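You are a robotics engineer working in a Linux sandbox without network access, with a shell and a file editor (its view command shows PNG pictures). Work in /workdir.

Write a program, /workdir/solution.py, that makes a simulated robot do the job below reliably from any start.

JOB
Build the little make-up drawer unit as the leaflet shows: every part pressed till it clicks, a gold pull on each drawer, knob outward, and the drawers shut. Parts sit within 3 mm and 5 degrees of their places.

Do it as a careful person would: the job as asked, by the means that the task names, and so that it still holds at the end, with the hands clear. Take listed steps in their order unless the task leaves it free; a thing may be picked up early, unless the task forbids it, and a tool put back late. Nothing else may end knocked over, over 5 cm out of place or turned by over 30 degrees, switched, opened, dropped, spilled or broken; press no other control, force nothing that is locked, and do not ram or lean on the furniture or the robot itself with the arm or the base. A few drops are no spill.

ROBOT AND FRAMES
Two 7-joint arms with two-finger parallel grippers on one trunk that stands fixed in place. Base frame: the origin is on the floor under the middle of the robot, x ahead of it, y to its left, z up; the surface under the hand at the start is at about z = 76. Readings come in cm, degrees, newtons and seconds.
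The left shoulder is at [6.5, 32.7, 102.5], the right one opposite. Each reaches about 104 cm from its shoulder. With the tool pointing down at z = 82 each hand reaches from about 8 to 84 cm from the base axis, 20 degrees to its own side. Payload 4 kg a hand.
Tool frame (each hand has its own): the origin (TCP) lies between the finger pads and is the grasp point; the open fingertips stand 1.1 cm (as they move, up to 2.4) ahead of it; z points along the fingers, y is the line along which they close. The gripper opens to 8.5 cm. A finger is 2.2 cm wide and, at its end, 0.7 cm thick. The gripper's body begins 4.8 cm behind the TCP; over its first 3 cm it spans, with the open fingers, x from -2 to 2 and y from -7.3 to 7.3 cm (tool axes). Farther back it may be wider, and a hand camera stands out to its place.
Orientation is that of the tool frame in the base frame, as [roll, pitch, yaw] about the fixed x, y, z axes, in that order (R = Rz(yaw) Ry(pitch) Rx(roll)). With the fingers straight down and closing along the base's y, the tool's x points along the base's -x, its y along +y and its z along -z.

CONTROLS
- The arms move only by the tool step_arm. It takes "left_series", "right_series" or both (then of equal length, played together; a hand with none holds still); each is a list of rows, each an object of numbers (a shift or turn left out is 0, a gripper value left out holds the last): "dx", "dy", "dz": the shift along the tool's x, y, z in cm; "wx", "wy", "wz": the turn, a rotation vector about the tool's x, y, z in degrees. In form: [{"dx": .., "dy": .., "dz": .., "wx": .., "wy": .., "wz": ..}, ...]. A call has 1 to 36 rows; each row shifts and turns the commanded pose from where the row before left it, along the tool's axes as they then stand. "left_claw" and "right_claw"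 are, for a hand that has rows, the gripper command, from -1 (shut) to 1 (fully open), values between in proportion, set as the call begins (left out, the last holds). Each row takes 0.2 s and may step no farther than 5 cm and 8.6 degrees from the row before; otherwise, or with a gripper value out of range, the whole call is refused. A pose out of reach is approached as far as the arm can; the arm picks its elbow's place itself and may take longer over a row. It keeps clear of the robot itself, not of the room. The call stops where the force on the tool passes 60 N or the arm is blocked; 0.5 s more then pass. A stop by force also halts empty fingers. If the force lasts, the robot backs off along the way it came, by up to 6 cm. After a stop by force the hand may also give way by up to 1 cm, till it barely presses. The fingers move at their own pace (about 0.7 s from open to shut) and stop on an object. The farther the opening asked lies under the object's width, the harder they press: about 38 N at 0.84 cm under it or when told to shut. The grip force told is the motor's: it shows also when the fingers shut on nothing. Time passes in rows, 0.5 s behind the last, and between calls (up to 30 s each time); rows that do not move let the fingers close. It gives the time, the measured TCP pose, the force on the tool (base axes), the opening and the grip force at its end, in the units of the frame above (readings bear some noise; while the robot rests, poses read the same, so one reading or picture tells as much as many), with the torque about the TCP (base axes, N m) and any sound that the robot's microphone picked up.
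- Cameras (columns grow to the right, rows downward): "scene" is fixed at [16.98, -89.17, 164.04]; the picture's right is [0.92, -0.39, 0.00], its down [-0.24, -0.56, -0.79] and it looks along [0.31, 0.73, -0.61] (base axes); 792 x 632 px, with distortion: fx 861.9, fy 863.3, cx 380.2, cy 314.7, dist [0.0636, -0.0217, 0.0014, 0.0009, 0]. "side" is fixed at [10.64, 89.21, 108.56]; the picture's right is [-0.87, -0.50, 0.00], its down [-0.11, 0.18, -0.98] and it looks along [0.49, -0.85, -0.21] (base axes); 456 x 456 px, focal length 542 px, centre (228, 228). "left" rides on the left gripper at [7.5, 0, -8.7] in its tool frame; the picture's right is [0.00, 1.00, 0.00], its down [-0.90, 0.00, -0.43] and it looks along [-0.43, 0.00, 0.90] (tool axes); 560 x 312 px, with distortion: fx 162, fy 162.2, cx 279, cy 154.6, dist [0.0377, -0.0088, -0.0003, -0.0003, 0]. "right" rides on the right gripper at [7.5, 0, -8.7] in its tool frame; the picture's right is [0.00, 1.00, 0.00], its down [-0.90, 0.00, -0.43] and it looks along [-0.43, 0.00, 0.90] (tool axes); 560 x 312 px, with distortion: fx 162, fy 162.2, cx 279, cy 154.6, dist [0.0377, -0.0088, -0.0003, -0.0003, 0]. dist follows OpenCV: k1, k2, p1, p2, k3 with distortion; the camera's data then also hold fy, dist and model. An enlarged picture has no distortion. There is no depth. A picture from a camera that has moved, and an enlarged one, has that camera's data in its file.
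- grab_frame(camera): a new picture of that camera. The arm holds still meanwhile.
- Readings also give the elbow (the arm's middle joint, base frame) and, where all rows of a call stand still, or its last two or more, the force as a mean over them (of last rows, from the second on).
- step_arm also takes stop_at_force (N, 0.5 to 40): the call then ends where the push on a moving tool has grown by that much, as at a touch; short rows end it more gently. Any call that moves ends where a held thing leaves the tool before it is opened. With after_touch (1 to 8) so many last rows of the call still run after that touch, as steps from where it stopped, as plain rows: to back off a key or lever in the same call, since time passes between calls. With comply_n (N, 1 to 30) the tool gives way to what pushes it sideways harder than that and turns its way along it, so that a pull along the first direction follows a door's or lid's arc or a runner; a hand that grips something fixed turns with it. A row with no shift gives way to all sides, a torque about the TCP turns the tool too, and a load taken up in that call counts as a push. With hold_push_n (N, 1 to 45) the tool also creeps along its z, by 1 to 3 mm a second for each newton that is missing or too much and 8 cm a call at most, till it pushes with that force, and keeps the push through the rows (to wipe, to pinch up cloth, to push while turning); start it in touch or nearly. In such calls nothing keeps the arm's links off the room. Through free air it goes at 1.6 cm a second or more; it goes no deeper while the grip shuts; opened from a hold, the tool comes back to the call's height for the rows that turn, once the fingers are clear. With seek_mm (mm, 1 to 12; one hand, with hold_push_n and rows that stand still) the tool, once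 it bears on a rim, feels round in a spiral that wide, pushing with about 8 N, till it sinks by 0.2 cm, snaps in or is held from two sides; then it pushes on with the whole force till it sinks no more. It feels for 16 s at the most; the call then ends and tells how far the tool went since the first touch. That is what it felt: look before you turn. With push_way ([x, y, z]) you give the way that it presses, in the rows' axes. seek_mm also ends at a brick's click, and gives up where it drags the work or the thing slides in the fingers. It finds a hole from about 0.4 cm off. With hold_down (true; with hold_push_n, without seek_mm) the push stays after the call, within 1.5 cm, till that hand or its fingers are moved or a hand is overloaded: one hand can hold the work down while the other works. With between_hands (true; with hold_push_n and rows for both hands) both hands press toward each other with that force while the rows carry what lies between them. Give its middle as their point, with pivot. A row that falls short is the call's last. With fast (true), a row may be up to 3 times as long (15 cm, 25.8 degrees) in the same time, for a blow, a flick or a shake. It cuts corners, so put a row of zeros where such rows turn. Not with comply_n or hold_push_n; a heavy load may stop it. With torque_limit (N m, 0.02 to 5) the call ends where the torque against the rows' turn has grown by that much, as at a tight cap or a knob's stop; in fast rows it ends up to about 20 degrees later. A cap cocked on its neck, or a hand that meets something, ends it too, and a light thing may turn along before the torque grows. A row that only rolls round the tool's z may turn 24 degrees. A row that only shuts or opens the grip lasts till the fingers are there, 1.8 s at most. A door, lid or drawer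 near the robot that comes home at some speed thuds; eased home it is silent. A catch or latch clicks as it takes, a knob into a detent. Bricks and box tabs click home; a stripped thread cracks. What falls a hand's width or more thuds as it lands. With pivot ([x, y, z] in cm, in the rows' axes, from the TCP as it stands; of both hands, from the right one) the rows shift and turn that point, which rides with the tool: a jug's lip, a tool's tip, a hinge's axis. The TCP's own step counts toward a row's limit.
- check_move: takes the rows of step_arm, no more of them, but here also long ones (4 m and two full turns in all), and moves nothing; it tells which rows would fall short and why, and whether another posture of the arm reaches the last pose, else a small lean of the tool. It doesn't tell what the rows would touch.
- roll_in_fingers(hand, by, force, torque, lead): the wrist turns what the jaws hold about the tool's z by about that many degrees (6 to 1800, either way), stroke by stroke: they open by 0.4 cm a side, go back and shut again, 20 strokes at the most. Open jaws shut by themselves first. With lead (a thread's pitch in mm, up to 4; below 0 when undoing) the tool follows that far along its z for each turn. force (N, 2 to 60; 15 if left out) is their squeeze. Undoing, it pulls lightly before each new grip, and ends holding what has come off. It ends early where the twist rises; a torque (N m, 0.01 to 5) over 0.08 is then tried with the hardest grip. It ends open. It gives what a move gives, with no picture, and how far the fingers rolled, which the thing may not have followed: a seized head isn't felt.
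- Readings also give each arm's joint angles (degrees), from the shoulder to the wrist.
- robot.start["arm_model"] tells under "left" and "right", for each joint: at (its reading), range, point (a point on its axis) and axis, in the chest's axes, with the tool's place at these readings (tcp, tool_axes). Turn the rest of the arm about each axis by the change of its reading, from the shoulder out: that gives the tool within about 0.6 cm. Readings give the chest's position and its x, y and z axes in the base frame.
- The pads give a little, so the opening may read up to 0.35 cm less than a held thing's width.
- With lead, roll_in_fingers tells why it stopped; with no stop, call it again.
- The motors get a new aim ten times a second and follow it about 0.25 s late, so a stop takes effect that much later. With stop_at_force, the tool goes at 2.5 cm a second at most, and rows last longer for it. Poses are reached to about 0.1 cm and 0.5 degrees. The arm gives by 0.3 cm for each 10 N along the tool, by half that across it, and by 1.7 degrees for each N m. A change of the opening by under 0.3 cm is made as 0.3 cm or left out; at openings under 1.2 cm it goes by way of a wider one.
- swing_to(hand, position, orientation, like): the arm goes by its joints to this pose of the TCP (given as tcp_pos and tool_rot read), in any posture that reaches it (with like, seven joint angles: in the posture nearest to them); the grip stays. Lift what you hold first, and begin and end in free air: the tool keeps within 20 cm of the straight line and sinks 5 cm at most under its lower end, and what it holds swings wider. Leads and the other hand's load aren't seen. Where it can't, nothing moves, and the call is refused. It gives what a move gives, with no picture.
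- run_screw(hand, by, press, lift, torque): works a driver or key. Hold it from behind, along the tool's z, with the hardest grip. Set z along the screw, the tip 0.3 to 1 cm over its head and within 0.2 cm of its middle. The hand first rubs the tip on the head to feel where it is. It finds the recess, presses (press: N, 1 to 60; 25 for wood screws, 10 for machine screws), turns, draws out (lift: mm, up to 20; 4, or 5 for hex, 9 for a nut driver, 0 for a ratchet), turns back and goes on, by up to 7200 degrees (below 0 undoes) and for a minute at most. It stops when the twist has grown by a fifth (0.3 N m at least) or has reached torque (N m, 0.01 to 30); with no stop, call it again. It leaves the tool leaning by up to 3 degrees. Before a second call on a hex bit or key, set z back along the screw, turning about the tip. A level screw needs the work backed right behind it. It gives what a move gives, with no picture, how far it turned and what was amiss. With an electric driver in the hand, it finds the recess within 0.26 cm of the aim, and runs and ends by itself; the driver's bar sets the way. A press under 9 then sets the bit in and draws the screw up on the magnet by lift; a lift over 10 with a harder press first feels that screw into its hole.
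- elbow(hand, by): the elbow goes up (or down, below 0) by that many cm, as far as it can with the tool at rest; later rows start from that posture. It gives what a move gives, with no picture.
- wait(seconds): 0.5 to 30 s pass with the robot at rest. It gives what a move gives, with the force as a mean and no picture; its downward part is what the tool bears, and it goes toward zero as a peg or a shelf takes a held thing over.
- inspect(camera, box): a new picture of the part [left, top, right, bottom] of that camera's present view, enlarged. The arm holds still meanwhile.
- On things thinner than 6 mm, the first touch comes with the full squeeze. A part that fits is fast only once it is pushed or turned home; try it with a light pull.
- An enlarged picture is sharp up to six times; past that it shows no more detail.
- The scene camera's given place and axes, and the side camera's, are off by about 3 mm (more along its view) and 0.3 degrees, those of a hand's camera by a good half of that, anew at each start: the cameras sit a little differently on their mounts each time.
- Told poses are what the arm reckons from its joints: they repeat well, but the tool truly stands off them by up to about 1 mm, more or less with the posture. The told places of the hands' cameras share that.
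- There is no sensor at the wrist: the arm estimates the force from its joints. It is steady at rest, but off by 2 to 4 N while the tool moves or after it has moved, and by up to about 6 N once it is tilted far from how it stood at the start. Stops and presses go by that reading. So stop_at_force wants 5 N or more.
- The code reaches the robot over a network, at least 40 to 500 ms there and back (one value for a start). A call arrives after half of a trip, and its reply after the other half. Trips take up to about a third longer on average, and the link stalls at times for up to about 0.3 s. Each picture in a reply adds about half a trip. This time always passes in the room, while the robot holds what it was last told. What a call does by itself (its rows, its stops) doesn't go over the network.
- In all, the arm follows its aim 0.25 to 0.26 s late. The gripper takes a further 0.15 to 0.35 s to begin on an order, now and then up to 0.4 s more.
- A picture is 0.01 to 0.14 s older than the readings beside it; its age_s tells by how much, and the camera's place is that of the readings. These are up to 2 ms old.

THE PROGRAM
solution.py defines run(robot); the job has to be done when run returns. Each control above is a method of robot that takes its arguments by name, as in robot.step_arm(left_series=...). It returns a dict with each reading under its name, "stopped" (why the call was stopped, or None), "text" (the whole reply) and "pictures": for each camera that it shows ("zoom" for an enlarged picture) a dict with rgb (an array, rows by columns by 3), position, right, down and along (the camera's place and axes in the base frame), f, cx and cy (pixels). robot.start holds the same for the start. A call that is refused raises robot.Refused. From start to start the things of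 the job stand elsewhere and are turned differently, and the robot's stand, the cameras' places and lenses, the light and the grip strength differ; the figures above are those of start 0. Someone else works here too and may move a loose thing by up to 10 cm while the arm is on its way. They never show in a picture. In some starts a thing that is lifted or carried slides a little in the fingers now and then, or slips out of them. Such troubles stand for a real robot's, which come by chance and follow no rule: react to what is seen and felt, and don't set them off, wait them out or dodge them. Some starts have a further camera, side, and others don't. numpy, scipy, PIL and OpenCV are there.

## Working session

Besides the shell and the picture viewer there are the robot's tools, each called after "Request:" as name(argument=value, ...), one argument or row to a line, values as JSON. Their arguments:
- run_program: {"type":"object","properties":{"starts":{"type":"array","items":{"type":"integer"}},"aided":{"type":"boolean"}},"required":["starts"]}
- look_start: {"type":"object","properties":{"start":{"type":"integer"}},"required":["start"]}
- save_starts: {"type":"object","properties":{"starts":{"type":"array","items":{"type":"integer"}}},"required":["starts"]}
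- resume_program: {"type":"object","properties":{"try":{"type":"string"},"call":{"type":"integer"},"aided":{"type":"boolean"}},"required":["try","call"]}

Start 0 reads:
time: 0.0
left_tcp_pos: [42.86, 33.49, 108.97]
left_tool_rot: [-180.0, 0.1, 180.0]
left_ft_force: [0.0, 0.0, 0.0]
left_wrist_torque: [0.0, 0.0, 0.0]
left_width: 8.51
left_gripper_force: 0.0
left_joint angles: [121.4, -40.6, 74.8, 91.6, 39.5, 98.5, 136.0]
left_elbow: [20.89, 55.4, 134.79]
right_tcp_pos: [44.88, -10.15, 110.89]
right_tool_rot: [180.0, 0.0, -180.0]
right_ft_force: [0.0, 0.0, 0.0]
right_wrist_torque: [0.0, 0.0, 0.0]
right_width: 8.51
right_gripper_force: 0.1
right_joint angles: [14.9, 20.8, -23.9, 71.2, 8.3, 89.7, 142.5]
right_elbow: [20.3, -29.81, 141.89]
chest position: [0.01, -0.01, 102.48]
chest axes: [[1.0, -0.0002, 0.0], [0.0002, 1.0, 0.0], [0.0, 0.0, 1.0]]
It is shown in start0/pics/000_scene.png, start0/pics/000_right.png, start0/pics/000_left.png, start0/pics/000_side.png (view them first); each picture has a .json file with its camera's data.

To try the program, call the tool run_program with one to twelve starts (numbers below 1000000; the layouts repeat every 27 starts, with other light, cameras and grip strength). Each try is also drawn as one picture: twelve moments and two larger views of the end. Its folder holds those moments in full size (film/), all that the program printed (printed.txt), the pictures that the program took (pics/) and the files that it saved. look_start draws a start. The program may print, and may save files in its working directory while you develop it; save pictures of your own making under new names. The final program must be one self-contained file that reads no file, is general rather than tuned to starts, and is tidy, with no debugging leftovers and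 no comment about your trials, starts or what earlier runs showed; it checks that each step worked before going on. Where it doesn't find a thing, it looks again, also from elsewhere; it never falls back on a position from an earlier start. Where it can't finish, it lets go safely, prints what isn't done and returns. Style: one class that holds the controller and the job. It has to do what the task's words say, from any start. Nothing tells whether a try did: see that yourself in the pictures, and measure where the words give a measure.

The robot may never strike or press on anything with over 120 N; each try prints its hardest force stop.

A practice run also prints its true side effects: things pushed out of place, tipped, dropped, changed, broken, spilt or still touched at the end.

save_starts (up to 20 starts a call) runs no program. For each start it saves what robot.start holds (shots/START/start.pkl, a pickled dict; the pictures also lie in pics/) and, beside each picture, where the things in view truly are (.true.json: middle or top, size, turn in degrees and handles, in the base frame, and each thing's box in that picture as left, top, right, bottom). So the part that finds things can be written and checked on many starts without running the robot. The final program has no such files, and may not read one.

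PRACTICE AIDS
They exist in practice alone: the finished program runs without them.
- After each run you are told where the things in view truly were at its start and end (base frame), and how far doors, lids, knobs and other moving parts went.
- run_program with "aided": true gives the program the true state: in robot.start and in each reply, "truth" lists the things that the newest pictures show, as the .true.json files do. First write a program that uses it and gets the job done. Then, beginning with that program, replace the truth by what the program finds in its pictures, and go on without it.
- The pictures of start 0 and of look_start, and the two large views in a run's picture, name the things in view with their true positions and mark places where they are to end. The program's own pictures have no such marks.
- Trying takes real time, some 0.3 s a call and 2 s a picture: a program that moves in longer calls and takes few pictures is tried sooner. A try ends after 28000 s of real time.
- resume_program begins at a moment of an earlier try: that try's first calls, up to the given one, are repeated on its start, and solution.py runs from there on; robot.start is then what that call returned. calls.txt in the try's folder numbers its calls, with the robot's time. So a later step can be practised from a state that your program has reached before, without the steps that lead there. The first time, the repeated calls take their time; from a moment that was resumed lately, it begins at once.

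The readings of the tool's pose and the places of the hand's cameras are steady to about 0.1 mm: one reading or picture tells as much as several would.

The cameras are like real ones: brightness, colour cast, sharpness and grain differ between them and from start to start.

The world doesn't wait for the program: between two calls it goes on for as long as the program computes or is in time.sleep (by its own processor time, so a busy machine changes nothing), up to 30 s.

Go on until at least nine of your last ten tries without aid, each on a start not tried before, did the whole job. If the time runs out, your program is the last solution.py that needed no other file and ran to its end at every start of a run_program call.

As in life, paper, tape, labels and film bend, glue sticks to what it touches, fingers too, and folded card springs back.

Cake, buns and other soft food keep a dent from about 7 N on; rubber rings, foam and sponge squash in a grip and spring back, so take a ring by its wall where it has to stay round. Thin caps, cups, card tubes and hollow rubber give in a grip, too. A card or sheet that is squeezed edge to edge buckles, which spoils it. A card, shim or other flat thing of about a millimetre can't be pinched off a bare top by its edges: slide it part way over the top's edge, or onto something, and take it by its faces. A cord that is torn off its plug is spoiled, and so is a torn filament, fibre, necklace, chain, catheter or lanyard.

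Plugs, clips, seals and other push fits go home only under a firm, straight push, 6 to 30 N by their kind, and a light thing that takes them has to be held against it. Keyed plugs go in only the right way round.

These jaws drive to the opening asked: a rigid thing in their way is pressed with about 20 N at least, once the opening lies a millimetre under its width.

```bash
cd /workdir; ls -laR . | head -100; python3 -V; nproc; free -g
```

```text
.:
total 16
drwxr-xr-x  4 agent agent 4096 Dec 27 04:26 .
drwxr-xr-x 22 root  root  4096 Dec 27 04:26 ..
drwxr-xr-x  2 agent agent 4096 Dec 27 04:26 pics
drwxr-xr-x  3 agent agent 4096 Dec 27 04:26 start0

./pics:
total 8
drwxr-xr-x 2 agent agent 4096 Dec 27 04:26 .
drwxr-xr-x 4 agent agent 4096 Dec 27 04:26 ..

./start0:
total 12
drwxr-xr-x 3 agent agent 4096 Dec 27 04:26 .
drwxr-xr-x 4 agent agent 4096 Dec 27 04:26 ..
drwxr-xr-x 2 agent agent 4096 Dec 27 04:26 pics

./start0/pics:
total 1620
drwxr-xr-x 2 agent agent   4096 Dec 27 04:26 .
drwxr-xr-x 3 agent agent   4096 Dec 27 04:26 ..
-rw-r--r-- 1 agent agent    270 Jan  1  1970 000_left.json
-rw-r--r-- 1 agent agent 274108 Jan  1  1970 000_left.png
-rw-r--r-- 1 agent agent    275 Jan  1  1970 000_right.json
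-rw-r--r-- 1 agent agent 225199 Jan  1  1970 000_right.png
-rw-r--r-- 1 agent agent    275 Jan  1  1970 000_scene.json
-rw-r--r-- 1 agent agent 759686 Jan  1  1970 000_scene.png
-rw-r--r-- 1 agent agent    197 Jan  1  1970 000_side.json
-rw-r--r-- 1 agent agent 370712 Jan  1  1970 000_side.png
Python 3.13.15
2
               total        used        free      shared  buff/cache   available
Mem:               3           0           3           0           0           3
Swap:              0           0           0
```

View /workdir/start0/pics/000_scene.png

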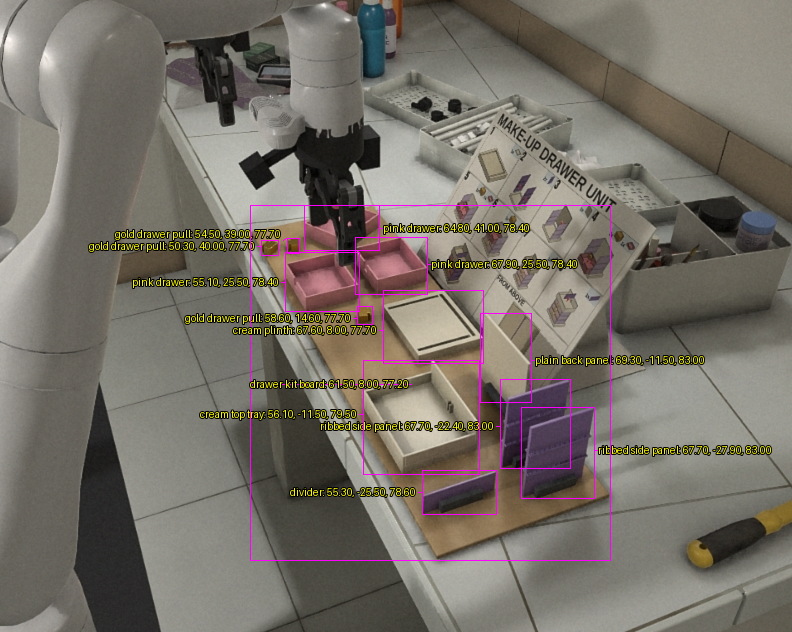

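View /workdir/start0/pics/000_right.png

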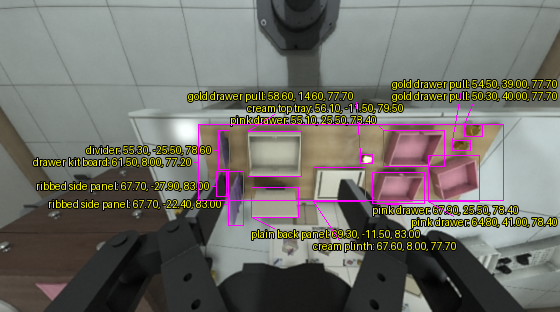

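View /workdir/start0/pics/000_left.png

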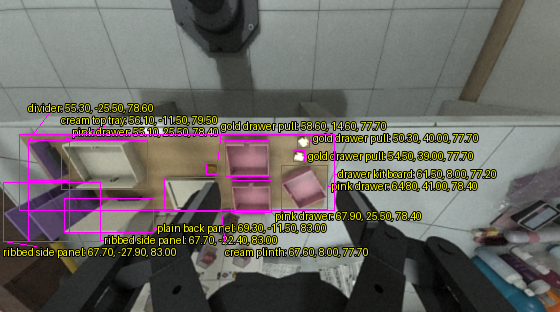

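View /workdir/start0/pics/000_side.png

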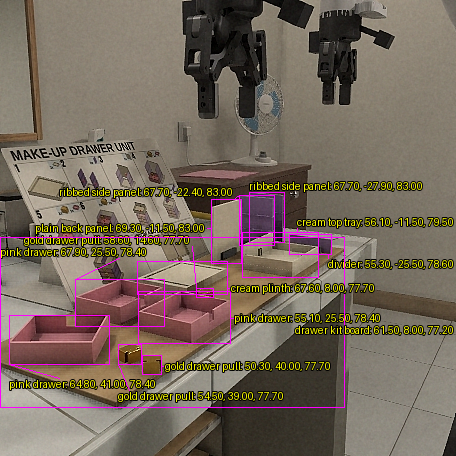

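Request:
save_starts(
  starts=[0,1,2,3,4,5,6,7,8,9,10,11,12,13,14,15,16,17,18,19],
)

```text
shots/0: start.pkl, pics/000_scene.true.json, pics/000_right.true.json, pics/000_left.true.json, pics/000_side.true.json
shots/1: start.pkl, pics/000_scene.true.json, pics/000_right.true.json, pics/000_left.true.json, pics/000_side.true.json
shots/2: start.pkl, pics/000_scene.true.json, pics/000_right.true.json, pics/000_left.true.json, pics/000_side.true.json
shots/3: start.pkl, pics/000_scene.true.json, pics/000_right.true.json, pics/000_left.true.json, pics/000_side.true.json
shots/4: start.pkl, pics/000_scene.true.json, pics/000_right.true.json, pics/000_left.true.json, pics/000_side.true.json
shots/5: start.pkl, pics/000_scene.true.json, pics/000_right.true.json, pics/000_left.true.json, pics/000_side.true.json
shots/6: start.pkl, pics/000_scene.true.json, pics/000_right.true.json, pics/000_left.true.json, pics/000_side.true.json
shots/7: start.pkl, pics/000_scene.true.json, pics/000_right.true.json, pics/000_left.true.json, pics/000_side.true.json
shots/8: start.pkl, pics/000_scene.true.json, pics/000_right.true.json, pics/000_left.true.json, pics/000_side.true.json
shots/9: start.pkl, pics/000_scene.true.json, pics/000_right.true.json, pics/000_left.true.json, pics/000_side.true.json
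shots/10: start.pkl, pics/000_scene.true.json, pics/000_right.true.json, pics/000_left.true.json, pics/000_side.true.json
shots/11: start.pkl, pics/000_scene.true.json, pics/000_right.true.json, pics/000_left.true.json, pics/000_side.true.json
shots/12: start.pkl, pics/000_scene.true.json, pics/000_right.true.json, pics/000_left.true.json, pics/000_side.true.json
shots/13: start.pkl, pics/000_scene.true.json, pics/000_right.true.json, pics/000_left.true.json, pics/000_side.true.json
shots/14: start.pkl, pics/000_scene.true.json, pics/000_right.true.json, pics/000_left.true.json, pics/000_side.true.json
shots/15: start.pkl, pics/000_scene.true.json, pics/000_right.true.json, pics/000_left.true.json, pics/000_side.true.json
shots/16: start.pkl, pics/000_scene.true.json, pics/000_right.true.json, pics/000_left.true.json, pics/000_side.true.json
shots/17: start.pkl, pics/000_scene.true.json, pics/000_right.true.json, pics/000_left.true.json, pics/000_side.true.json
shots/18: start.pkl, pics/000_scene.true.json, pics/000_right.true.json, pics/000_left.true.json, pics/000_side.true.json
shots/19: start.pkl, pics/000_scene.true.json, pics/000_right.true.json, pics/000_left.true.json, pics/000_side.true.json
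```

```bash
cd /workdir; cat start0/pics/*.json; ls shots shots/0 shots/0/*
```

```text
{"position": [35.36, 33.36, 117.66], "right": [-0.0002, 1.0, 0.0003], "down": [0.9025, 0.0, 0.4307], "along": [0.4307, 0.0003, -0.9025], "f": 162.0, "cx": 279.0, "cy": 154.6, "fy": 162.2, "dist": [0.0377, -0.0088, -0.0003, -0.0003, 0], "model": "radial", "age_s": 0.128}{"position": [37.4, -10.15, 119.58], "right": [-0.0001, 1.0, -0.0005], "down": [0.9029, 0.0003, 0.4299], "along": [0.4299, -0.0004, -0.9029], "f": 162.0, "cx": 279.0, "cy": 154.6, "fy": 162.2, "dist": [0.0377, -0.0088, -0.0003, -0.0003, 0], "model": "radial", "age_s": 0.124}{"position": [16.98, -89.17, 164.04], "right": [0.9214, -0.3887, 0.0], "down": [-0.2375, -0.5628, -0.7917], "along": [0.3078, 0.7295, -0.6109], "f": 861.9, "cx": 380.2, "cy": 314.7, "fy": 863.3, "dist": [0.0636, -0.0217, 0.0014, 0.0009, 0], "model": "radial", "age_s": 0.126}{"position": [10.64, 89.21, 108.56], "right": [-0.8656, -0.5008, 0.0], "down": [-0.1052, 0.1819, -0.9777], "along": [0.4896, -0.8463, -0.2101], "f": 542.2, "cx": 228.0, "cy": 228.0, "age_s": 0.123}shots/0/start.pkl

shots:
0
1
10
11
12
13
14
15
16
17
18
19
2
3
4
5
6
7
8
9

shots/0:
pics
start.pkl

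shots/0/pics:
000_left.json
000_left.png
000_left.true.json
000_right.json
000_right.png
000_right.true.json
000_scene.json
000_scene.png
000_scene.true.json
000_side.json
000_side.png
000_side.true.json
```

Request:
save_starts(
  starts=[20,21,22,23,24,25,26],
)

```text
shots/20: start.pkl, pics/000_scene.true.json, pics/000_right.true.json, pics/000_left.true.json, pics/000_side.true.json
shots/21: start.pkl, pics/000_scene.true.json, pics/000_right.true.json, pics/000_left.true.json, pics/000_side.true.json
shots/22: start.pkl, pics/000_scene.true.json, pics/000_right.true.json, pics/000_left.true.json, pics/000_side.true.json
shots/23: start.pkl, pics/000_scene.true.json, pics/000_right.true.json, pics/000_left.true.json, pics/000_side.true.json
shots/24: start.pkl, pics/000_scene.true.json, pics/000_right.true.json, pics/000_left.true.json, pics/000_side.true.json
shots/25: start.pkl, pics/000_scene.true.json, pics/000_right.true.json, pics/000_left.true.json, pics/000_side.true.json
shots/26: start.pkl, pics/000_scene.true.json, pics/000_right.true.json, pics/000_left.true.json, pics/000_side.true.json
```

```bash
cd /workdir; python3 -c "
import json,pickle
print(json.dumps(json.load(open('shots/0/pics/000_scene.true.json')),indent=0).replace('\n',' '))
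s=pickle.load(open('shots/0/start.pkl','rb'))
for k,v in s.items():
    if k=='pictures':
        for c,p in v.items(): print(c,{a:(b.shape if a=='rgb' else b) for a,b in p.items()})
    else: print(k,':',v)
"
```

```text
{ "time_s": 0.0, "things": [ { "name": "pink drawer", "centre": [ 55.1, 25.5, 78.4 ], "size": [ 10.8, 9.4, 3.0 ], "yaw": -90.0, "tilt": 0, "foot_top_z": [ 76.9, 79.9 ], "box": [ 285, 252, 359, 311 ] }, { "name": "pink drawer", "centre": [ 67.9, 25.5, 78.4 ], "size": [ 10.8, 9.4, 3.0 ], "yaw": -90.0, "tilt": 0, "foot_top_z": [ 76.9, 79.9 ], "box": [ 355, 237, 427, 294 ] }, { "name": "pink drawer", "centre": [ 64.8, 41.0, 78.4 ], "size": [ 10.8, 9.4, 3.0 ], "yaw": 30.0, "tilt": 0, "foot_top_z": [ 76.9, 79.9 ], "box": [ 304, 205, 379, 250 ] }, { "name": "ribbed side panel", "centre": [ 67.7, -22.4, 83.0 ], "size": [ 1.3, 9.0, 12.2 ], "yaw": -90.0, "tilt": 1, "foot_top_z": [ 76.9, 89.1 ], "box": [ 500, 379, 570, 468 ] }, { "name": "ribbed side panel", "centre": [ 67.7, -27.9, 83.0 ], "size": [ 1.3, 9.0, 12.2 ], "yaw": -90.0, "tilt": 1, "foot_top_z": [ 76.9, 89.1 ], "box": [ 521, 407, 594, 498 ] }, { "name": "plain back panel", "centre": [ 69.3, -11.5, 83.0 ], "size": [ 12.0, 0.5, 12.2 ], "yaw": -90.0, "tilt": 1, "foot_top_z": [ 76.9, 89.1 ], "box": [ 480, 313, 531, 402 ] }, { "name": "cream top tray", "centre": [ 56.1, -11.5, 79.5 ], "size": [ 14.0, 11.2, 5.2 ], "yaw": -90.0, "tilt": 0, "foot_top_z": [ 76.9, 82.1 ], "box": [ 363, 360, 479, 474 ] }, { "name": "divider", "centre": [ 55.3, -25.5, 78.6 ], "size": [ 0.3, 10.3, 3.4 ], "yaw": -90.0, "tilt": 0, "foot_top_z": [ 76.9, 80.3 ], "box": [ 422, 470, 496, 514 ] }, { "name": "gold drawer pull", "centre": [ 50.3, 40.0, 77.7 ], "size": [ 2.4, 2.2, 1.6 ], "yaw": 37.0, "tilt": 0, "foot_top_z": [ 76.9, 78.5 ],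 "box": [ 261, 240, 278, 255 ] }, { "name": "gold drawer pull", "centre": [ 58.6, 14.6, 77.7 ], "size": [ 2.4, 2.2, 1.6 ], "yaw": -105.0, "tilt": 0, "foot_top_z": [ 76.9, 78.5 ], "box": [ 357, 306, 372, 324 ] }, { "name": "gold drawer pull", "centre": [ 54.5, 39.0, 77.7 ], "size": [ 2.4, 2.2, 1.6 ], "yaw": 76.0, "tilt": 0, "foot_top_z": [ 76.9, 78.5 ], "box": [ 287, 238, 299, 253 ] }, { "name": "drawer kit board", "centre": [ 61.5, 8.0, 77.2 ], "size": [ 80.0, 25.0, 2.5 ], "yaw": -90.0, "tilt": 0, "foot_top_z": [ 76.0, 78.5 ], "box": [ 250, 205, 610, 560 ] }, { "name": "cream plinth", "centre": [ 67.6, 8.0, 77.7 ], "size": [ 14.0, 11.2, 1.6 ], "yaw": -90.0, "tilt": 0, "foot_top_z": [ 76.9, 78.5 ], "box": [ 383, 290, 483, 363 ] } ] }
stopped : None
text : time: 0.0
left_tcp_pos: [42.86, 33.49, 108.97]
left_tool_rot: [-180.0, 0.1, 180.0]
left_ft_force: [0.0, 0.0, 0.0]
left_wrist_torque: [0.0, 0.0, 0.0]
left_width: 8.51
left_gripper_force: 0.0
left_joint angles: [121.4, -40.6, 74.8, 91.6, 39.5, 98.5, 136.0]
left_elbow: [20.89, 55.4, 134.79]
right_tcp_pos: [44.88, -10.15, 110.89]
right_tool_rot: [180.0, 0.0, -180.0]
right_ft_force: [0.0, 0.0, 0.0]
right_wrist_torque: [0.0, 0.0, 0.0]
right_width: 8.51
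right_gripper_force: 0.1
right_joint angles: [14.9, 20.8, -23.9, 71.2, 8.3, 89.7, 142.5]
right_elbow: [20.3, -29.81, 141.89]
chest position: [0.01, -0.01, 102.48]
chest axes: [[1.0, -0.0002, 0.0], [0.0002, 1.0, 0.0], [0.0, 0.0, 1.0]]
time : 0.0
left_tcp_pos : [42.86, 33.49, 108.97]
left_tool_rot : [-180.0, 0.1, 180.0]
left_ft_force : [0.0, 0.0, 0.0]
left_wrist_torque : [0.0, 0.0, 0.0]
left_width : 8.51
left_gripper_force : 0.0
left_joint angles : [121.4, -40.6, 74.8, 91.6, 39.5, 98.5, 136.0]
left_elbow : [20.89, 55.4, 134.79]
right_tcp_pos : [44.88, -10.15, 110.89]
right_tool_rot : [180.0, 0.0, -180.0]
right_ft_force : [0.0, 0.0, 0.0]
right_wrist_torque : [0.0, 0.0, 0.0]
right_width : 8.51
right_gripper_force : 0.1
right_joint angles : [14.9, 20.8, -23.9, 71.2, 8.3, 89.7, 142.5]
right_elbow : [20.3, -29.81, 141.89]
chest position : [0.01, -0.01, 102.48]
chest axes : [[1.0, -0.0002, 0.0], [0.0002, 1.0, 0.0], [0.0, 0.0, 1.0]]
scene {'position': array([ 16.98, -89.17, 164.04]), 'right': array([ 0.9214, -0.3887,  0.    ]), 'down': array([-0.2375, -0.5628, -0.7917]), 'along': array([ 0.3078,  0.7295, -0.6109]), 'f': 861.9, 'cx': 380.2, 'cy': 314.7, 'fy': 863.3, 'dist': array([ 0.0636, -0.0217,  0.0014,  0.0009,  0.    ]), 'model': 'radial', 'age_s': 0.126, 'rgb': (632, 792, 3)}
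right {'position': array([ 37.4 , -10.15, 119.58]), 'right': array([-1.e-04,  1.e+00, -5.e-04]), 'down': array([9.029e-01, 3.000e-04, 4.299e-01]), 'along': array([ 4.299e-01, -4.000e-04, -9.029e-01]), 'f': 162.0, 'cx': 279.0, 'cy': 154.6, 'fy': 162.2, 'dist': array([ 0.0377, -0.0088, -0.0003, -0.0003,  0.    ]), 'model': 'radial', 'age_s': 0.124, 'rgb': (312, 560, 3)}
left {'position': array([ 35.36,  33.36, 117.66]), 'right': array([-2.e-04,  1.e+00,  3.e-04]), 'down': array([0.9025, 0.    , 0.4307]), 'along': array([ 4.307e-01,  3.000e-04, -9.025e-01]), 'f': 162.0, 'cx': 279.0, 'cy': 154.6, 'fy': 162.2, 'dist': array([ 0.0377, -0.0088, -0.0003, -0.0003,  0.    ]), 'model': 'radial', 'age_s': 0.128, 'rgb': (312, 560, 3)}
side {'position': array([ 10.64,  89.21, 108.56]), 'right': array([-0.8656, -0.5008,  0.    ]), 'down': array([-0.1052,  0.1819, -0.9777]), 'along': array([ 0.4896, -0.8463, -0.2101]), 'f': 542.2, 'cx': 228.0, 'cy': 228.0, 'age_s': 0.123, 'rgb': (456, 456, 3)}
arm_model : {'left': {'at': [121.37, -40.57, 74.82, 91.61, 39.49, 98.52, 135.95], 'range': [[-175.0, 175.0], [-126.0, 126.0], [-175.0, 175.0], [2.0, 145.0], [-175.0, 175.0], [-117.0, 117.0], [-175.0, 175.0]], 'point': [[6.0, 33.0, -12.84], [6.46, 32.72, 0.0], [14.13, 44.07, 15.98], [20.86, 55.44, 32.36], [35.29, 40.8, 35.87], [42.81, 33.51, 37.44], [42.82, 33.5, 20.7]], 'axis': [[0.0, 0.0, -1.0], [0.8539, -0.5205, 0.0], [0.3386, 0.5554, 0.7596], [0.6052, 0.4896, -0.6277], [0.7107, -0.6875, 0.149], [0.6951, 0.7189, 0.0014], [0.0016, 0.0005, -1.0]], 'slides': [False, False, False, False, False, False, False], 'tcp': [42.84, 33.51, 6.49], 'tool_axes': [[-1.0, -0.0002, -0.0016], [-0.0002, 1.0, 0.0005], [0.0016, 0.0005, -1.0]]}, 'right': {'at': [14.94, 20.77, -23.92, 71.16, 8.31, 89.71, 142.5], 'range':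 [[-175.0, 175.0], [-126.0, 126.0], [-175.0, 175.0], [2.0, 145.0], [-175.0, 175.0], [-117.0, 117.0], [-175.0, 175.0]], 'point': [[6.0, -33.0, -12.84], [6.14, -33.52, 0.0], [13.51, -32.21, 19.67], [20.34, -29.79, 39.43], [36.49, -16.6, 39.42], [44.88, -10.14, 39.37], [44.88, -10.13, 22.62]], 'axis': [[0.0, 0.0, 1.0], [-0.2578, 0.9662, 0.0], [-0.3427, -0.0914, -0.935], [-0.6019, 0.7855, 0.1438], [-0.7933, -0.6088, 0.005], [-0.6088, 0.7933, -0.0008], [-0.0005, 0.0006, 1.0]], 'slides': [False, False, False, False, False, False, False], 'tcp': [44.89, -10.14, 8.42], 'tool_axes': [[-1.0, 0.0, -0.0005], [0.0, 1.0, -0.0006], [0.0005, -0.0006, -1.0]]}}
```

View /workdir/shots/0/pics/000_scene.png

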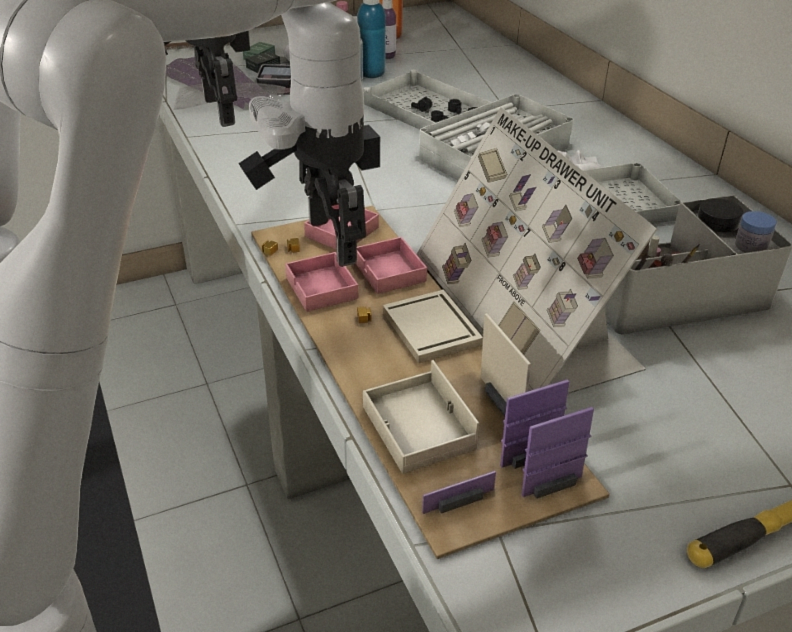

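```bash
cd /workdir; python3 -c "
import json,pickle,glob,os
import numpy as np
for s in range(27):
    th={}
    al=[]
    for f in sorted(glob.glob(f'shots/{s}/pics/*.true.json')):
        for t in json.load(open(f))['things']:
            k=(t['name'],tuple(t['centre']))
            th[k]=t
    st=pickle.load(open(f'shots/{s}/start.pkl','rb'))
    print('== start',s, list(st['pictures']), st['left_tcp_pos'], st['right_tcp_pos'], st['chest position'], st['pictures']['scene']['position'], st['pictures']['scene']['f'], st['pictures']['left']['f'],st['pictures']['left']['rgb'].shape)
    for k in sorted(th):
        t=th[k]; print('   ',t['name'],t['centre'],t['size'],t['yaw'],t['tilt'])
" > /tmp/lay.txt; head -130 /tmp/lay.txt; grep == /tmp/lay.txt; grep board /tmp/lay.txt
```

```text
== start 0 ['scene', 'right', 'left', 'side'] [42.86, 33.49, 108.97] [44.88, -10.15, 110.89] [0.01, -0.01, 102.48] [ 16.98 -89.17 164.04] 861.9 162.0 (312, 560, 3)
    cream plinth [67.6, 8.0, 77.7] [14.0, 11.2, 1.6] -90.0 0
    cream top tray [56.1, -11.5, 79.5] [14.0, 11.2, 5.2] -90.0 0
    divider [55.3, -25.5, 78.6] [0.3, 10.3, 3.4] -90.0 0
    drawer kit board [61.5, 8.0, 77.2] [80.0, 25.0, 2.5] -90.0 0
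    gold drawer pull [50.3, 40.0, 77.7] [2.4, 2.2, 1.6] 37.0 0
    gold drawer pull [54.5, 39.0, 77.7] [2.4, 2.2, 1.6] 76.0 0
    gold drawer pull [58.6, 14.6, 77.7] [2.4, 2.2, 1.6] -105.0 0
    pink drawer [55.1, 25.5, 78.4] [10.8, 9.4, 3.0] -90.0 0
    pink drawer [64.8, 41.0, 78.4] [10.8, 9.4, 3.0] 30.0 0
    pink drawer [67.9, 25.5, 78.4] [10.8, 9.4, 3.0] -90.0 0
    plain back panel [69.3, -11.5, 83.0] [12.0, 0.5, 12.2] -90.0 1
    ribbed side panel [67.7, -27.9, 83.0] [1.3, 9.0, 12.2] -90.0 1
    ribbed side panel [67.7, -22.4, 83.0] [1.3, 9.0, 12.2] -90.0 1
== start 1 ['scene', 'right', 'left', 'side'] [46.1, 28.75, 109.11] [45.21, -8.32, 110.7] [0.01, -0.01, 102.48] [  2.27  90.74 227.53] 861.9 162.0 (312, 560, 3)
    cream plinth [67.6, 3.0, 77.7] [14.0, 11.2, 1.6] -90.0 0
    cream top tray [57.1, -15.7, 79.5] [14.0, 11.2, 5.2] 74.0 0
    divider [55.3, -30.5, 78.6] [0.3, 10.3, 3.4] -90.0 0
    drawer kit board [61.5, 3.0, 77.2] [80.0, 25.0, 2.5] -90.0 0
    gold drawer pull [48.2, 19.8, 77.4] [2.4, 2.2, 1.6] -127.0 27
    gold drawer pull [51.8, 34.5, 77.7] [2.4, 2.2, 1.6] -136.0 0
    gold drawer pull [58.2, 37.9, 77.7] [2.4, 2.2, 1.6] 61.0 0
    pink drawer [53.0, 8.9, 78.4] [10.8, 9.4, 3.0] -3.0 0
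    pink drawer [67.9, 20.5, 78.4] [10.8, 9.4, 3.0] -90.0 0
    pink drawer [69.2, 39.3, 78.4] [10.8, 9.4, 3.0] -89.0 0
    plain back panel [69.3, -16.5, 83.0] [12.0, 0.5, 12.2] -90.0 1
    ribbed side panel [67.7, -32.9, 83.0] [1.3, 9.0, 12.2] -90.0 1
    ribbed side panel [67.7, -27.4, 83.0] [1.3, 9.0, 12.2] -90.0 1
== start 2 ['scene', 'right', 'left', 'side'] [48.78, 24.12, 104.4] [50.85, -19.1, 104.42] [0.0, 0.0, 102.49] [103.95  40.72 156.62] 646.9 162.0 (312, 560, 3)
    cream plinth [72.6, -7.0, 77.7] [14.0, 11.2, 1.6] -90.0 0
    cream top tray [61.1, -26.5, 79.5] [14.0, 11.2, 5.2] -90.0 0
    divider [60.3, -40.5, 78.6] [0.3, 10.3, 3.4] -90.0 0
    drawer kit board [66.5, -7.0, 77.2] [80.0, 25.0, 2.5] -90.0 0
    drawer kit leaflet [89.3, -7.0, 89.3] [42.0, 19.3, 26.5] -90.0 0
    gold drawer pull [55.2, 31.1, 77.7] [2.4, 2.2, 1.6] 12.0 0
    gold drawer pull [57.3, -1.7, 77.7] [2.4, 2.2, 1.6] 136.0 0
    gold drawer pull [63.8, -2.2, 77.7] [2.4, 2.2, 1.6] 68.0 0
    pink drawer [60.1, 10.5, 78.4] [10.8, 9.4, 3.0] -90.0 0
    pink drawer [69.4, 28.0, 78.4] [10.8, 9.4, 3.0] -118.0 0
    pink drawer [72.9, 10.5, 78.4] [10.8, 9.4, 3.0] -90.0 0
    plain back panel [74.3, -26.5, 83.0] [12.0, 0.5, 12.2] -90.0 1
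    ribbed side panel [72.7, -42.9, 83.0] [1.3, 9.0, 12.2] -90.0 1
    ribbed side panel [72.7, -37.4, 83.0] [1.3, 9.0, 12.2] -90.0 1
== start 3 ['scene', 'right', 'left', 'side'] [42.39, 17.85, 106.67] [48.32, -24.85, 104.08] [-0.01, 0.0, 102.48] [ 73.15  63.55 157.8 ] 642.3 162.0 (312, 560, 3)
    cream plinth [72.6, -7.0, 77.7] [14.0, 11.2, 1.6] -90.0 0
    cream top tray [62.8, -25.5, 79.5] [14.0, 11.2, 5.2] 163.0 0
    divider [60.3, -40.5, 78.6] [0.3, 10.3, 3.4] -90.0 0
    drawer kit board [66.5, -7.0, 77.2] [80.0, 25.0, 2.5] -90.0 0
    gold drawer pull [53.4, -2.1, 77.4] [2.4, 2.2, 1.6] -131.0 32
    gold drawer pull [62.7, 30.7, 77.7] [2.4, 2.2, 1.6] -113.0 0
    gold drawer pull [64.5, 3.2, 77.7] [2.4, 2.2, 1.6] 48.0 0
    pink drawer [59.4, 15.1, 78.4] [10.8, 9.4, 3.0] 21.0 0
    pink drawer [72.9, 10.5, 78.4] [10.8, 9.4, 3.0] -90.0 0
    pink drawer [73.4, 33.3, 78.4] [10.8, 9.4, 3.0] -67.0 8
    plain back panel [74.3, -26.5, 83.0] [12.0, 0.5, 12.2] -90.0 1
    ribbed side panel [72.7, -42.9, 83.0] [1.3, 9.0, 12.2] -90.0 1
    ribbed side panel [72.7, -37.4, 83.0] [1.3, 9.0, 12.2] -90.0 1
== start 4 ['scene', 'right', 'left', 'side'] [49.78, 21.8, 105.46] [51.53, -17.29, 102.77] [-0.01, -0.0, 102.49] [ 84.    61.63 154.74] 699.0 162.0 (312, 560, 3)
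    cream plinth [62.6, -2.0, 77.7] [14.0, 11.2, 1.6] -90.0 0
    cream top tray [48.6, -19.5, 79.5] [14.0, 11.2, 5.2] -73.0 0
    divider [50.3, -35.5, 78.6] [0.3, 10.3, 3.4] -90.0 0
    drawer kit board [56.5, -2.0, 77.2] [80.0, 25.0, 2.5] -90.0 0
    drawer kit leaflet [79.3, -2.0, 89.3] [42.0, 19.3, 26.5] -90.0 0
    eye pencil [91.9, -11.8, 83.5] [0.8, 0.8, 15.5] -89.0 24
    gold drawer pull [45.6, 34.5, 77.7] [2.4, 2.2, 1.6] 28.0 0
    gold drawer pull [47.5, 26.9, 77.7] [2.4, 2.2, 1.6] -14.0 0
    gold drawer pull [64.3, 25.4, 77.7] [2.4, 2.2, 1.6] -88.0 0
    pink drawer [48.9, 5.8, 78.4] [10.8, 9.4, 3.0] -20.0 0
    pink drawer [61.1, 37.0, 78.4] [10.8, 9.4, 3.0] -55.0 0
    pink drawer [62.9, 15.5, 78.4] [10.8, 9.4, 3.0] -90.0 0
    plain back panel [64.3, -21.5, 83.0] [12.0, 0.5, 12.2] -90.0 1
    ribbed side panel [62.7, -37.9, 83.0] [1.3, 9.0, 12.2] -90.0 1
    ribbed side panel [62.7, -32.4, 83.0] [1.3, 9.0, 12.2] -90.0 1
== start 5 ['scene', 'right', 'left', 'side'] [41.46, 19.86, 108.68] [44.56, -11.47, 110.95] [0.01, 0.01, 102.49] [ 32.77  57.83 164.96] 741.8 162.0 (312, 560, 3)
    cream plinth [72.6, -2.0, 77.7] [14.0, 11.2, 1.6] -90.0 0
    cream top tray [60.9, -18.0, 79.5] [14.0, 11.2, 5.2] 81.0 0
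    divider [60.3, -35.5, 78.6] [0.3, 10.3, 3.4] -90.0 0
    drawer kit board [66.5, -2.0, 77.2] [80.0, 25.0, 2.5] -90.0 0
    gold drawer pull [52.7, 37.1, 77.2] [2.4, 2.2, 1.6] 103.0 30
    gold drawer pull [55.0, 30.1, 77.7] [2.4, 2.2, 1.6] 104.0 0
    gold drawer pull [61.2, 15.7, 77.7] [2.4, 2.2, 1.6] -15.0 0
    pink drawer [56.6, 6.3, 78.4] [10.8, 9.4, 3.0] 83.0 0
    pink drawer [69.8, 36.2, 78.4] [10.8, 9.4, 3.0] 114.0 0
    pink drawer [70.4, 13.9, 78.4] [10.8, 9.4, 3.0] 11.0 0
    plain back panel [74.3, -21.5, 83.0] [12.0, 0.5, 12.2] -90.0 1
    ribbed side panel [72.7, -37.9, 83.0] [1.3, 9.0, 12.2] -90.0 1
    ribbed side panel [72.7, -32.4, 83.0] [1.3, 9.0, 12.2] -90.0 1
== start 6 ['scene', 'right', 'left', 'side'] [49.06, 23.35, 102.64] [43.77, -13.92, 104.61] [-0.0, -0.0, 102.48] [ 20.   -72.44 140.12] 770.3 162.0 (312, 560, 3)
    cream plinth [62.6, -2.0, 77.7] [14.0, 11.2, 1.6] -90.0 0
    cream top tray [53.6, -21.6, 79.5] [14.0, 11.2, 5.2] -109.0 0
    divider [50.3, -35.5, 78.6] [0.3, 10.3, 3.4] -90.0 0
    drawer kit board [56.5, -2.0, 77.2] [80.0, 25.0, 2.5] -90.0 0
    drawer kit leaflet [79.3, -2.0, 89.3] [42.0, 19.3, 26.5] -90.0 0
    gold drawer pull [52.2, 5.3, 77.7] [2.4, 2.2, 1.6] -45.0 0
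    gold drawer pull [52.3, 0.7, 77.7] [2.4, 2.2, 1.6] 64.0 0
    gold drawer pull [61.2, 27.5, 77.7] [2.4, 2.2, 1.6] -77.0 0
    pink drawer [49.2, 24.1, 78.4] [10.8, 9.4, 3.0] -2.0 0
    pink drawer [62.7, 37.1, 78.4] [10.8, 9.4, 3.0] 13.0 0
    pink drawer [62.9, 15.5, 78.4] [10.8, 9.4, 3.0] -90.0 0
    plain back panel [64.3, -21.5, 83.0] [12.0, 0.5, 12.2] -90.0 1
    ribbed side panel [62.7, -37.9, 83.0] [1.3, 9.0, 12.2] -90.0 1
    ribbed side panel [62.7, -32.4, 83.0] [1.3, 9.0, 12.2] -90.0 1
== start 7 ['scene', 'right', 'left', 'side'] [45.63, 29.53, 106.82] [50.72, -19.48, 103.7] [-0.0, 0.01, 102.49] [ 66.42  60.77 161.56] 660.7 162.0 (312, 560, 3)
    cream plinth [62.6, -2.0, 77.7] [14.0, 11.2, 1.6] -90.0 0
    cream top tray [54.4, -21.1, 79.5] [14.0, 11.2, 5.2] 167.0 0
    divider [50.3, -35.5, 78.6] [0.3, 10.3, 3.4] -90.0 0
    drawer kit board [56.5, -2.0, 77.2] [80.0, 25.0, 2.5] -90.0 0
    drawer kit leaflet [79.3, -2.0, 89.3] [42.0, 19.3, 26.5] -90.0 0
    gold drawer pull [44.6, 37.4, 77.7] [2.4, 2.2, 1.6] 28.0 0
    gold drawer pull [45.8, 29.6, 77.7] [2.4, 2.2, 1.6] -28.0 0
    gold drawer pull [49.6, 25.0, 77.7] [2.4, 2.2, 1.6] 16.0 0
    pink drawer [47.8, 14.0, 78.4] [10.8, 9.4, 3.0] -5.0 0
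    pink drawer [62.6, 34.8, 78.4] [10.8, 9.4, 3.0] 63.0 0
    pink drawer [62.9, 15.5, 78.4] [10.8, 9.4, 3.0] -90.0 0
    plain back panel [64.3, -21.5, 83.0] [12.0, 0.5, 12.2] -90.0 1
    ribbed side panel [62.7, -37.9, 83.0] [1.3, 9.0, 12.2] -90.0 1
    ribbed side panel [62.7, -32.4, 83.0] [1.3, 9.0, 12.2] -90.0 1
== start 8 ['scene', 'right', 'left', 'side'] [48.01, 25.44, 106.39] [49.35, -22.78, 103.74] [-0.01, -0.0, 102.49] [100.98   6.28 166.56] 672.8 162.0 (312, 560, 3)
    cream plinth [62.6, -2.0, 77.7] [14.0, 11.2, 1.6] -90.0 0
    cream top tray [51.1, -21.5, 79.5] [14.0, 11.2, 5.2] -90.0 0
    divider [50.3, -35.5, 78.6] [0.3, 10.3, 3.4] -90.0 0
    drawer kit board [56.5, -2.0, 77.2] [80.0, 25.0, 2.5] -90.0 0
    drawer kit leaflet [79.3, -2.0, 89.3] [42.0, 19.3, 26.5] -90.0 0
    gold drawer pull [46.4, 24.6, 77.7] [2.4, 2.2, 1.6] 166.0 0
    gold drawer pull [46.8, 19.7, 77.7] [2.4, 2.2, 1.6] -147.0 0
    gold drawer pull [52.5, 30.2, 77.7] [2.4, 2.2, 1.6] -177.0 0
    pink drawer [47.1, -0.3, 78.4] [10.8, 9.4, 3.0] -108.0 0
    pink drawer [61.0, 19.1, 78.4] [10.8, 9.4, 3.0] -95.0 0
    pink drawer [62.5, 33.3, 78.4] [10.8, 9.4, 3.0] -56.0 0
    plain back panel [64.3, -21.5, 83.0] [12.0, 0.5, 12.2] -90.0 1
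== start 0 ['scene', 'right', 'left', 'side'] [42.86, 33.49, 108.97] [44.88, -10.15, 110.89] [0.01, -0.01, 102.48] [ 16.98 -89.17 164.04] 861.9 162.0 (312, 560, 3)
== start 1 ['scene', 'right', 'left', 'side'] [46.1, 28.75, 109.11] [45.21, -8.32, 110.7] [0.01, -0.01, 102.48] [  2.27  90.74 227.53] 861.9 162.0 (312, 560, 3)
== start 2 ['scene', 'right', 'left', 'side'] [48.78, 24.12, 104.4] [50.85, -19.1, 104.42] [0.0, 0.0, 102.49] [103.95  40.72 156.62] 646.9 162.0 (312, 560, 3)
== start 3 ['scene', 'right', 'left', 'side'] [42.39, 17.85, 106.67] [48.32, -24.85, 104.08] [-0.01, 0.0, 102.48] [ 73.15  63.55 157.8 ] 642.3 162.0 (312, 560, 3)
== start 4 ['scene', 'right', 'left', 'side'] [49.78, 21.8, 105.46] [51.53, -17.29, 102.77] [-0.01, -0.0, 102.49] [ 84.    61.63 154.74] 699.0 162.0 (312, 560, 3)
== start 5 ['scene', 'right', 'left', 'side'] [41.46, 19.86, 108.68] [44.56, -11.47, 110.95] [0.01, 0.01, 102.49] [ 32.77  57.83 164.96] 741.8 162.0 (312, 560, 3)
== start 6 ['scene', 'right', 'left', 'side'] [49.06, 23.35, 102.64] [43.77, -13.92, 104.61] [-0.0, -0.0, 102.48] [ 20.   -72.44 140.12] 770.3 162.0 (312, 560, 3)
== start 7 ['scene', 'right', 'left', 'side'] [45.63, 29.53, 106.82] [50.72, -19.48, 103.7] [-0.0, 0.01, 102.49] [ 66.42  60.77 161.56] 660.7 162.0 (312, 560, 3)
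== start 8 ['scene', 'right', 'left', 'side'] [48.01, 25.44, 106.39] [49.35, -22.78, 103.74] [-0.01, -0.0, 102.49] [100.98   6.28 166.56] 672.8 162.0 (312, 560, 3)
== start 9 ['scene', 'right', 'left', 'side'] [43.78, 14.05, 105.82] [30.84, -57.03, 111.58] [0.01, -0.01, 102.49] [ 30.22 -70.89 170.9 ] 760.2 162.0 (312, 560, 3)
== start 10 ['scene', 'right', 'left', 'side'] [46.29, 28.49, 109.33] [43.85, -13.71, 104.47] [-0.01, 0.0, 102.49] [113.14 -20.05 158.63] 687.3 162.0 (312, 560, 3)
== start 11 ['scene', 'right', 'left', 'side'] [43.06, 16.24, 105.93] [51.07, -18.58, 100.79] [-0.0, -0.01, 102.5] [ 97.3  54.6 151.2] 683.2 162.0 (312, 560, 3)
== start 12 ['scene', 'right', 'left', 'side'] [46.8, 27.64, 106.05] [52.89, -12.24, 102.29] [-0.0, -0.0, 102.49] [  2.75 105.16 161.57] 861.9 162.0 (312, 560, 3)
== start 13 ['scene', 'right', 'left', 'side'] [47.76, 25.91, 102.23] [45.12, -8.91, 108.76] [0.0, 0.01, 102.47] [ 12.17 -70.57 139.08] 804.2 162.0 (312, 560, 3)
== start 14 ['scene', 'right', 'left', 'side'] [43.3, 15.55, 106.51] [47.76, -26.08, 107.14] [-0.01, 0.02, 102.48] [ 87.37  53.23 149.43] 743.3 162.0 (312, 560, 3)
== start 15 ['scene', 'right', 'left', 'side'] [41.23, 20.31, 111.02] [51.65, -16.83, 102.51] [0.0, 0.01, 102.48] [105.89  32.41 161.38] 677.9 162.0 (312, 560, 3)
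== start 16 ['scene', 'right', 'left', 'side'] [49.11, 23.22, 106.91] [43.06, -16.08, 105.41] [-0.01, 0.01, 102.48] [ 22.22 -72.65 152.49] 692.0 162.0 (312, 560, 3)
== start 17 ['scene', 'right', 'left', 'side'] [51.37, 17.81, 100.88] [49.11, -23.42, 104.11] [-0.01, 0.02, 102.47] [ 94.48 -68.12 147.81] 639.3 162.0 (312, 560, 3)
== start 18 ['scene', 'right', 'left', 'side'] [39.62, 23.45, 110.65] [42.76, -16.9, 107.22] [-0.0, 0.01, 102.46] [ 19.81 -68.59 145.89] 703.4 162.0 (312, 560, 3)
== start 19 ['scene', 'right', 'left', 'side'] [49.75, 21.69, 103.16] [47.97, -25.62, 102.94] [0.01, 0.0, 102.47] [ 87.73  64.89 142.98] 739.5 162.0 (312, 560, 3)
== start 20 ['scene', 'right', 'left', 'side'] [41.74, 19.26, 107.04] [42.68, -62.73, 103.28] [0.0, -0.0, 102.48] [ 67.72 -83.3  162.6 ] 679.6 162.0 (312, 560, 3)
== start 21 ['scene', 'right', 'left', 'side'] [45.39, 29.92, 103.04] [45.1, -8.99, 105.99] [0.01, -0.01, 102.47] [ 75.45  67.9  154.17] 692.8 162.0 (312, 560, 3)
== start 22 ['scene', 'right', 'left', 'side'] [44.06, 13.24, 105.27] [48.93, -23.68, 105.33] [0.01, 0.0, 102.48] [ 16.11  92.39 159.36] 861.9 162.0 (312, 560, 3)
== start 23 ['scene', 'right', 'left', 'side'] [51.03, 18.65, 103.03] [42.82, -16.84, 107.69] [0.0, 0.0, 102.46] [ 24.57 -76.76 139.96] 767.0 162.0 (312, 560, 3)
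== start 24 ['scene', 'right', 'left', 'side'] [49.56, 22.36, 104.06] [29.86, -58.09, 110.99] [0.0, 0.01, 102.48] [ -9.12 -75.96 143.24] 861.9 162.0 (312, 560, 3)
== start 25 ['scene', 'right', 'left', 'side'] [43.97, 13.42, 106.2] [28.31, -59.4, 110.95] [0.01, -0.01, 102.49] [ 93.38  61.44 142.83] 624.1 162.0 (312, 560, 3)
== start 26 ['scene', 'right', 'left', 'side'] [48.41, 24.75, 102.84] [52.25, -14.82, 101.63] [-0.0, -0.01, 102.46] [115.5   -6.65 161.23] 692.2 162.0 (312, 560, 3)
    drawer kit board [61.5, 8.0, 77.2] [80.0, 25.0, 2.5] -90.0 0
    drawer kit board [61.5, 3.0, 77.2] [80.0, 25.0, 2.5] -90.0 0
    drawer kit board [66.5, -7.0, 77.2] [80.0, 25.0, 2.5] -90.0 0
    drawer kit board [66.5, -7.0, 77.2] [80.0, 25.0, 2.5] -90.0 0
    drawer kit board [56.5, -2.0, 77.2] [80.0, 25.0, 2.5] -90.0 0
    drawer kit board [66.5, -2.0, 77.2] [80.0, 25.0, 2.5] -90.0 0
    drawer kit board [56.5, -2.0, 77.2] [80.0, 25.0, 2.5] -90.0 0
    drawer kit board [56.5, -2.0, 77.2] [80.0, 25.0, 2.5] -90.0 0
    drawer kit board [56.5, -2.0, 77.2] [80.0, 25.0, 2.5] -90.0 0
    drawer kit board [66.5, -7.0, 77.2] [80.0, 25.0, 2.5] -90.0 0
    drawer kit board [61.5, -2.0, 77.2] [80.0, 25.0, 2.5] -90.0 0
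    drawer kit board [61.5, -2.0, 77.2] [80.0, 25.0, 2.5] -90.0 0
    drawer kit board [61.5, 8.0, 77.2] [80.0, 25.0, 2.5] -90.0 0
    drawer kit board [56.5, -2.0, 77.2] [80.0, 25.0, 2.5] -90.0 0
    drawer kit board [61.5, -12.0, 77.2] [80.0, 25.0, 2.5] -90.0 0
    drawer kit board [61.5, -2.0, 77.2] [80.0, 25.0, 2.5] -90.0 0
    drawer kit board [61.5, -12.0, 77.2] [80.0, 25.0, 2.5] -90.0 0
    drawer kit board [61.5, -12.0, 77.2] [80.0, 25.0, 2.5] -90.0 0
    drawer kit board [56.5, -2.0, 77.2] [80.0, 25.0, 2.5] -90.0 0
    drawer kit board [61.5, -7.0, 77.2] [80.0, 25.0, 2.5] -90.0 0
    drawer kit board [66.5, 3.0, 77.2] [80.0, 25.0, 2.5] -90.0 0
    drawer kit board [66.5, -7.0, 77.2] [80.0, 25.0, 2.5] -90.0 0
    drawer kit board [61.5, -7.0, 77.2] [80.0, 25.0, 2.5] -90.0 0
    drawer kit board [56.5, -7.0, 77.2] [80.0, 25.0, 2.5] -90.0 0
    drawer kit board [61.5, -12.0, 77.2] [80.0, 25.0, 2.5] -90.0 0
    drawer kit board [66.5, -2.0, 77.2] [80.0, 25.0, 2.5] -90.0 0
```

```bash
cd /workdir; mkdir -p view; python3 -c "
from PIL import Image
for b in range(3):
    W=Image.new('RGB',(660*3,526*3))
    for i in range(9):
        im=Image.open(f'shots/{b*9+i}/pics/000_scene.png').resize((660,526))
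        W.paste(im,((i%3)*660,(i//3)*526))
    W.save(f'view/m{b}.png')
"
```

```text
(no output)
```

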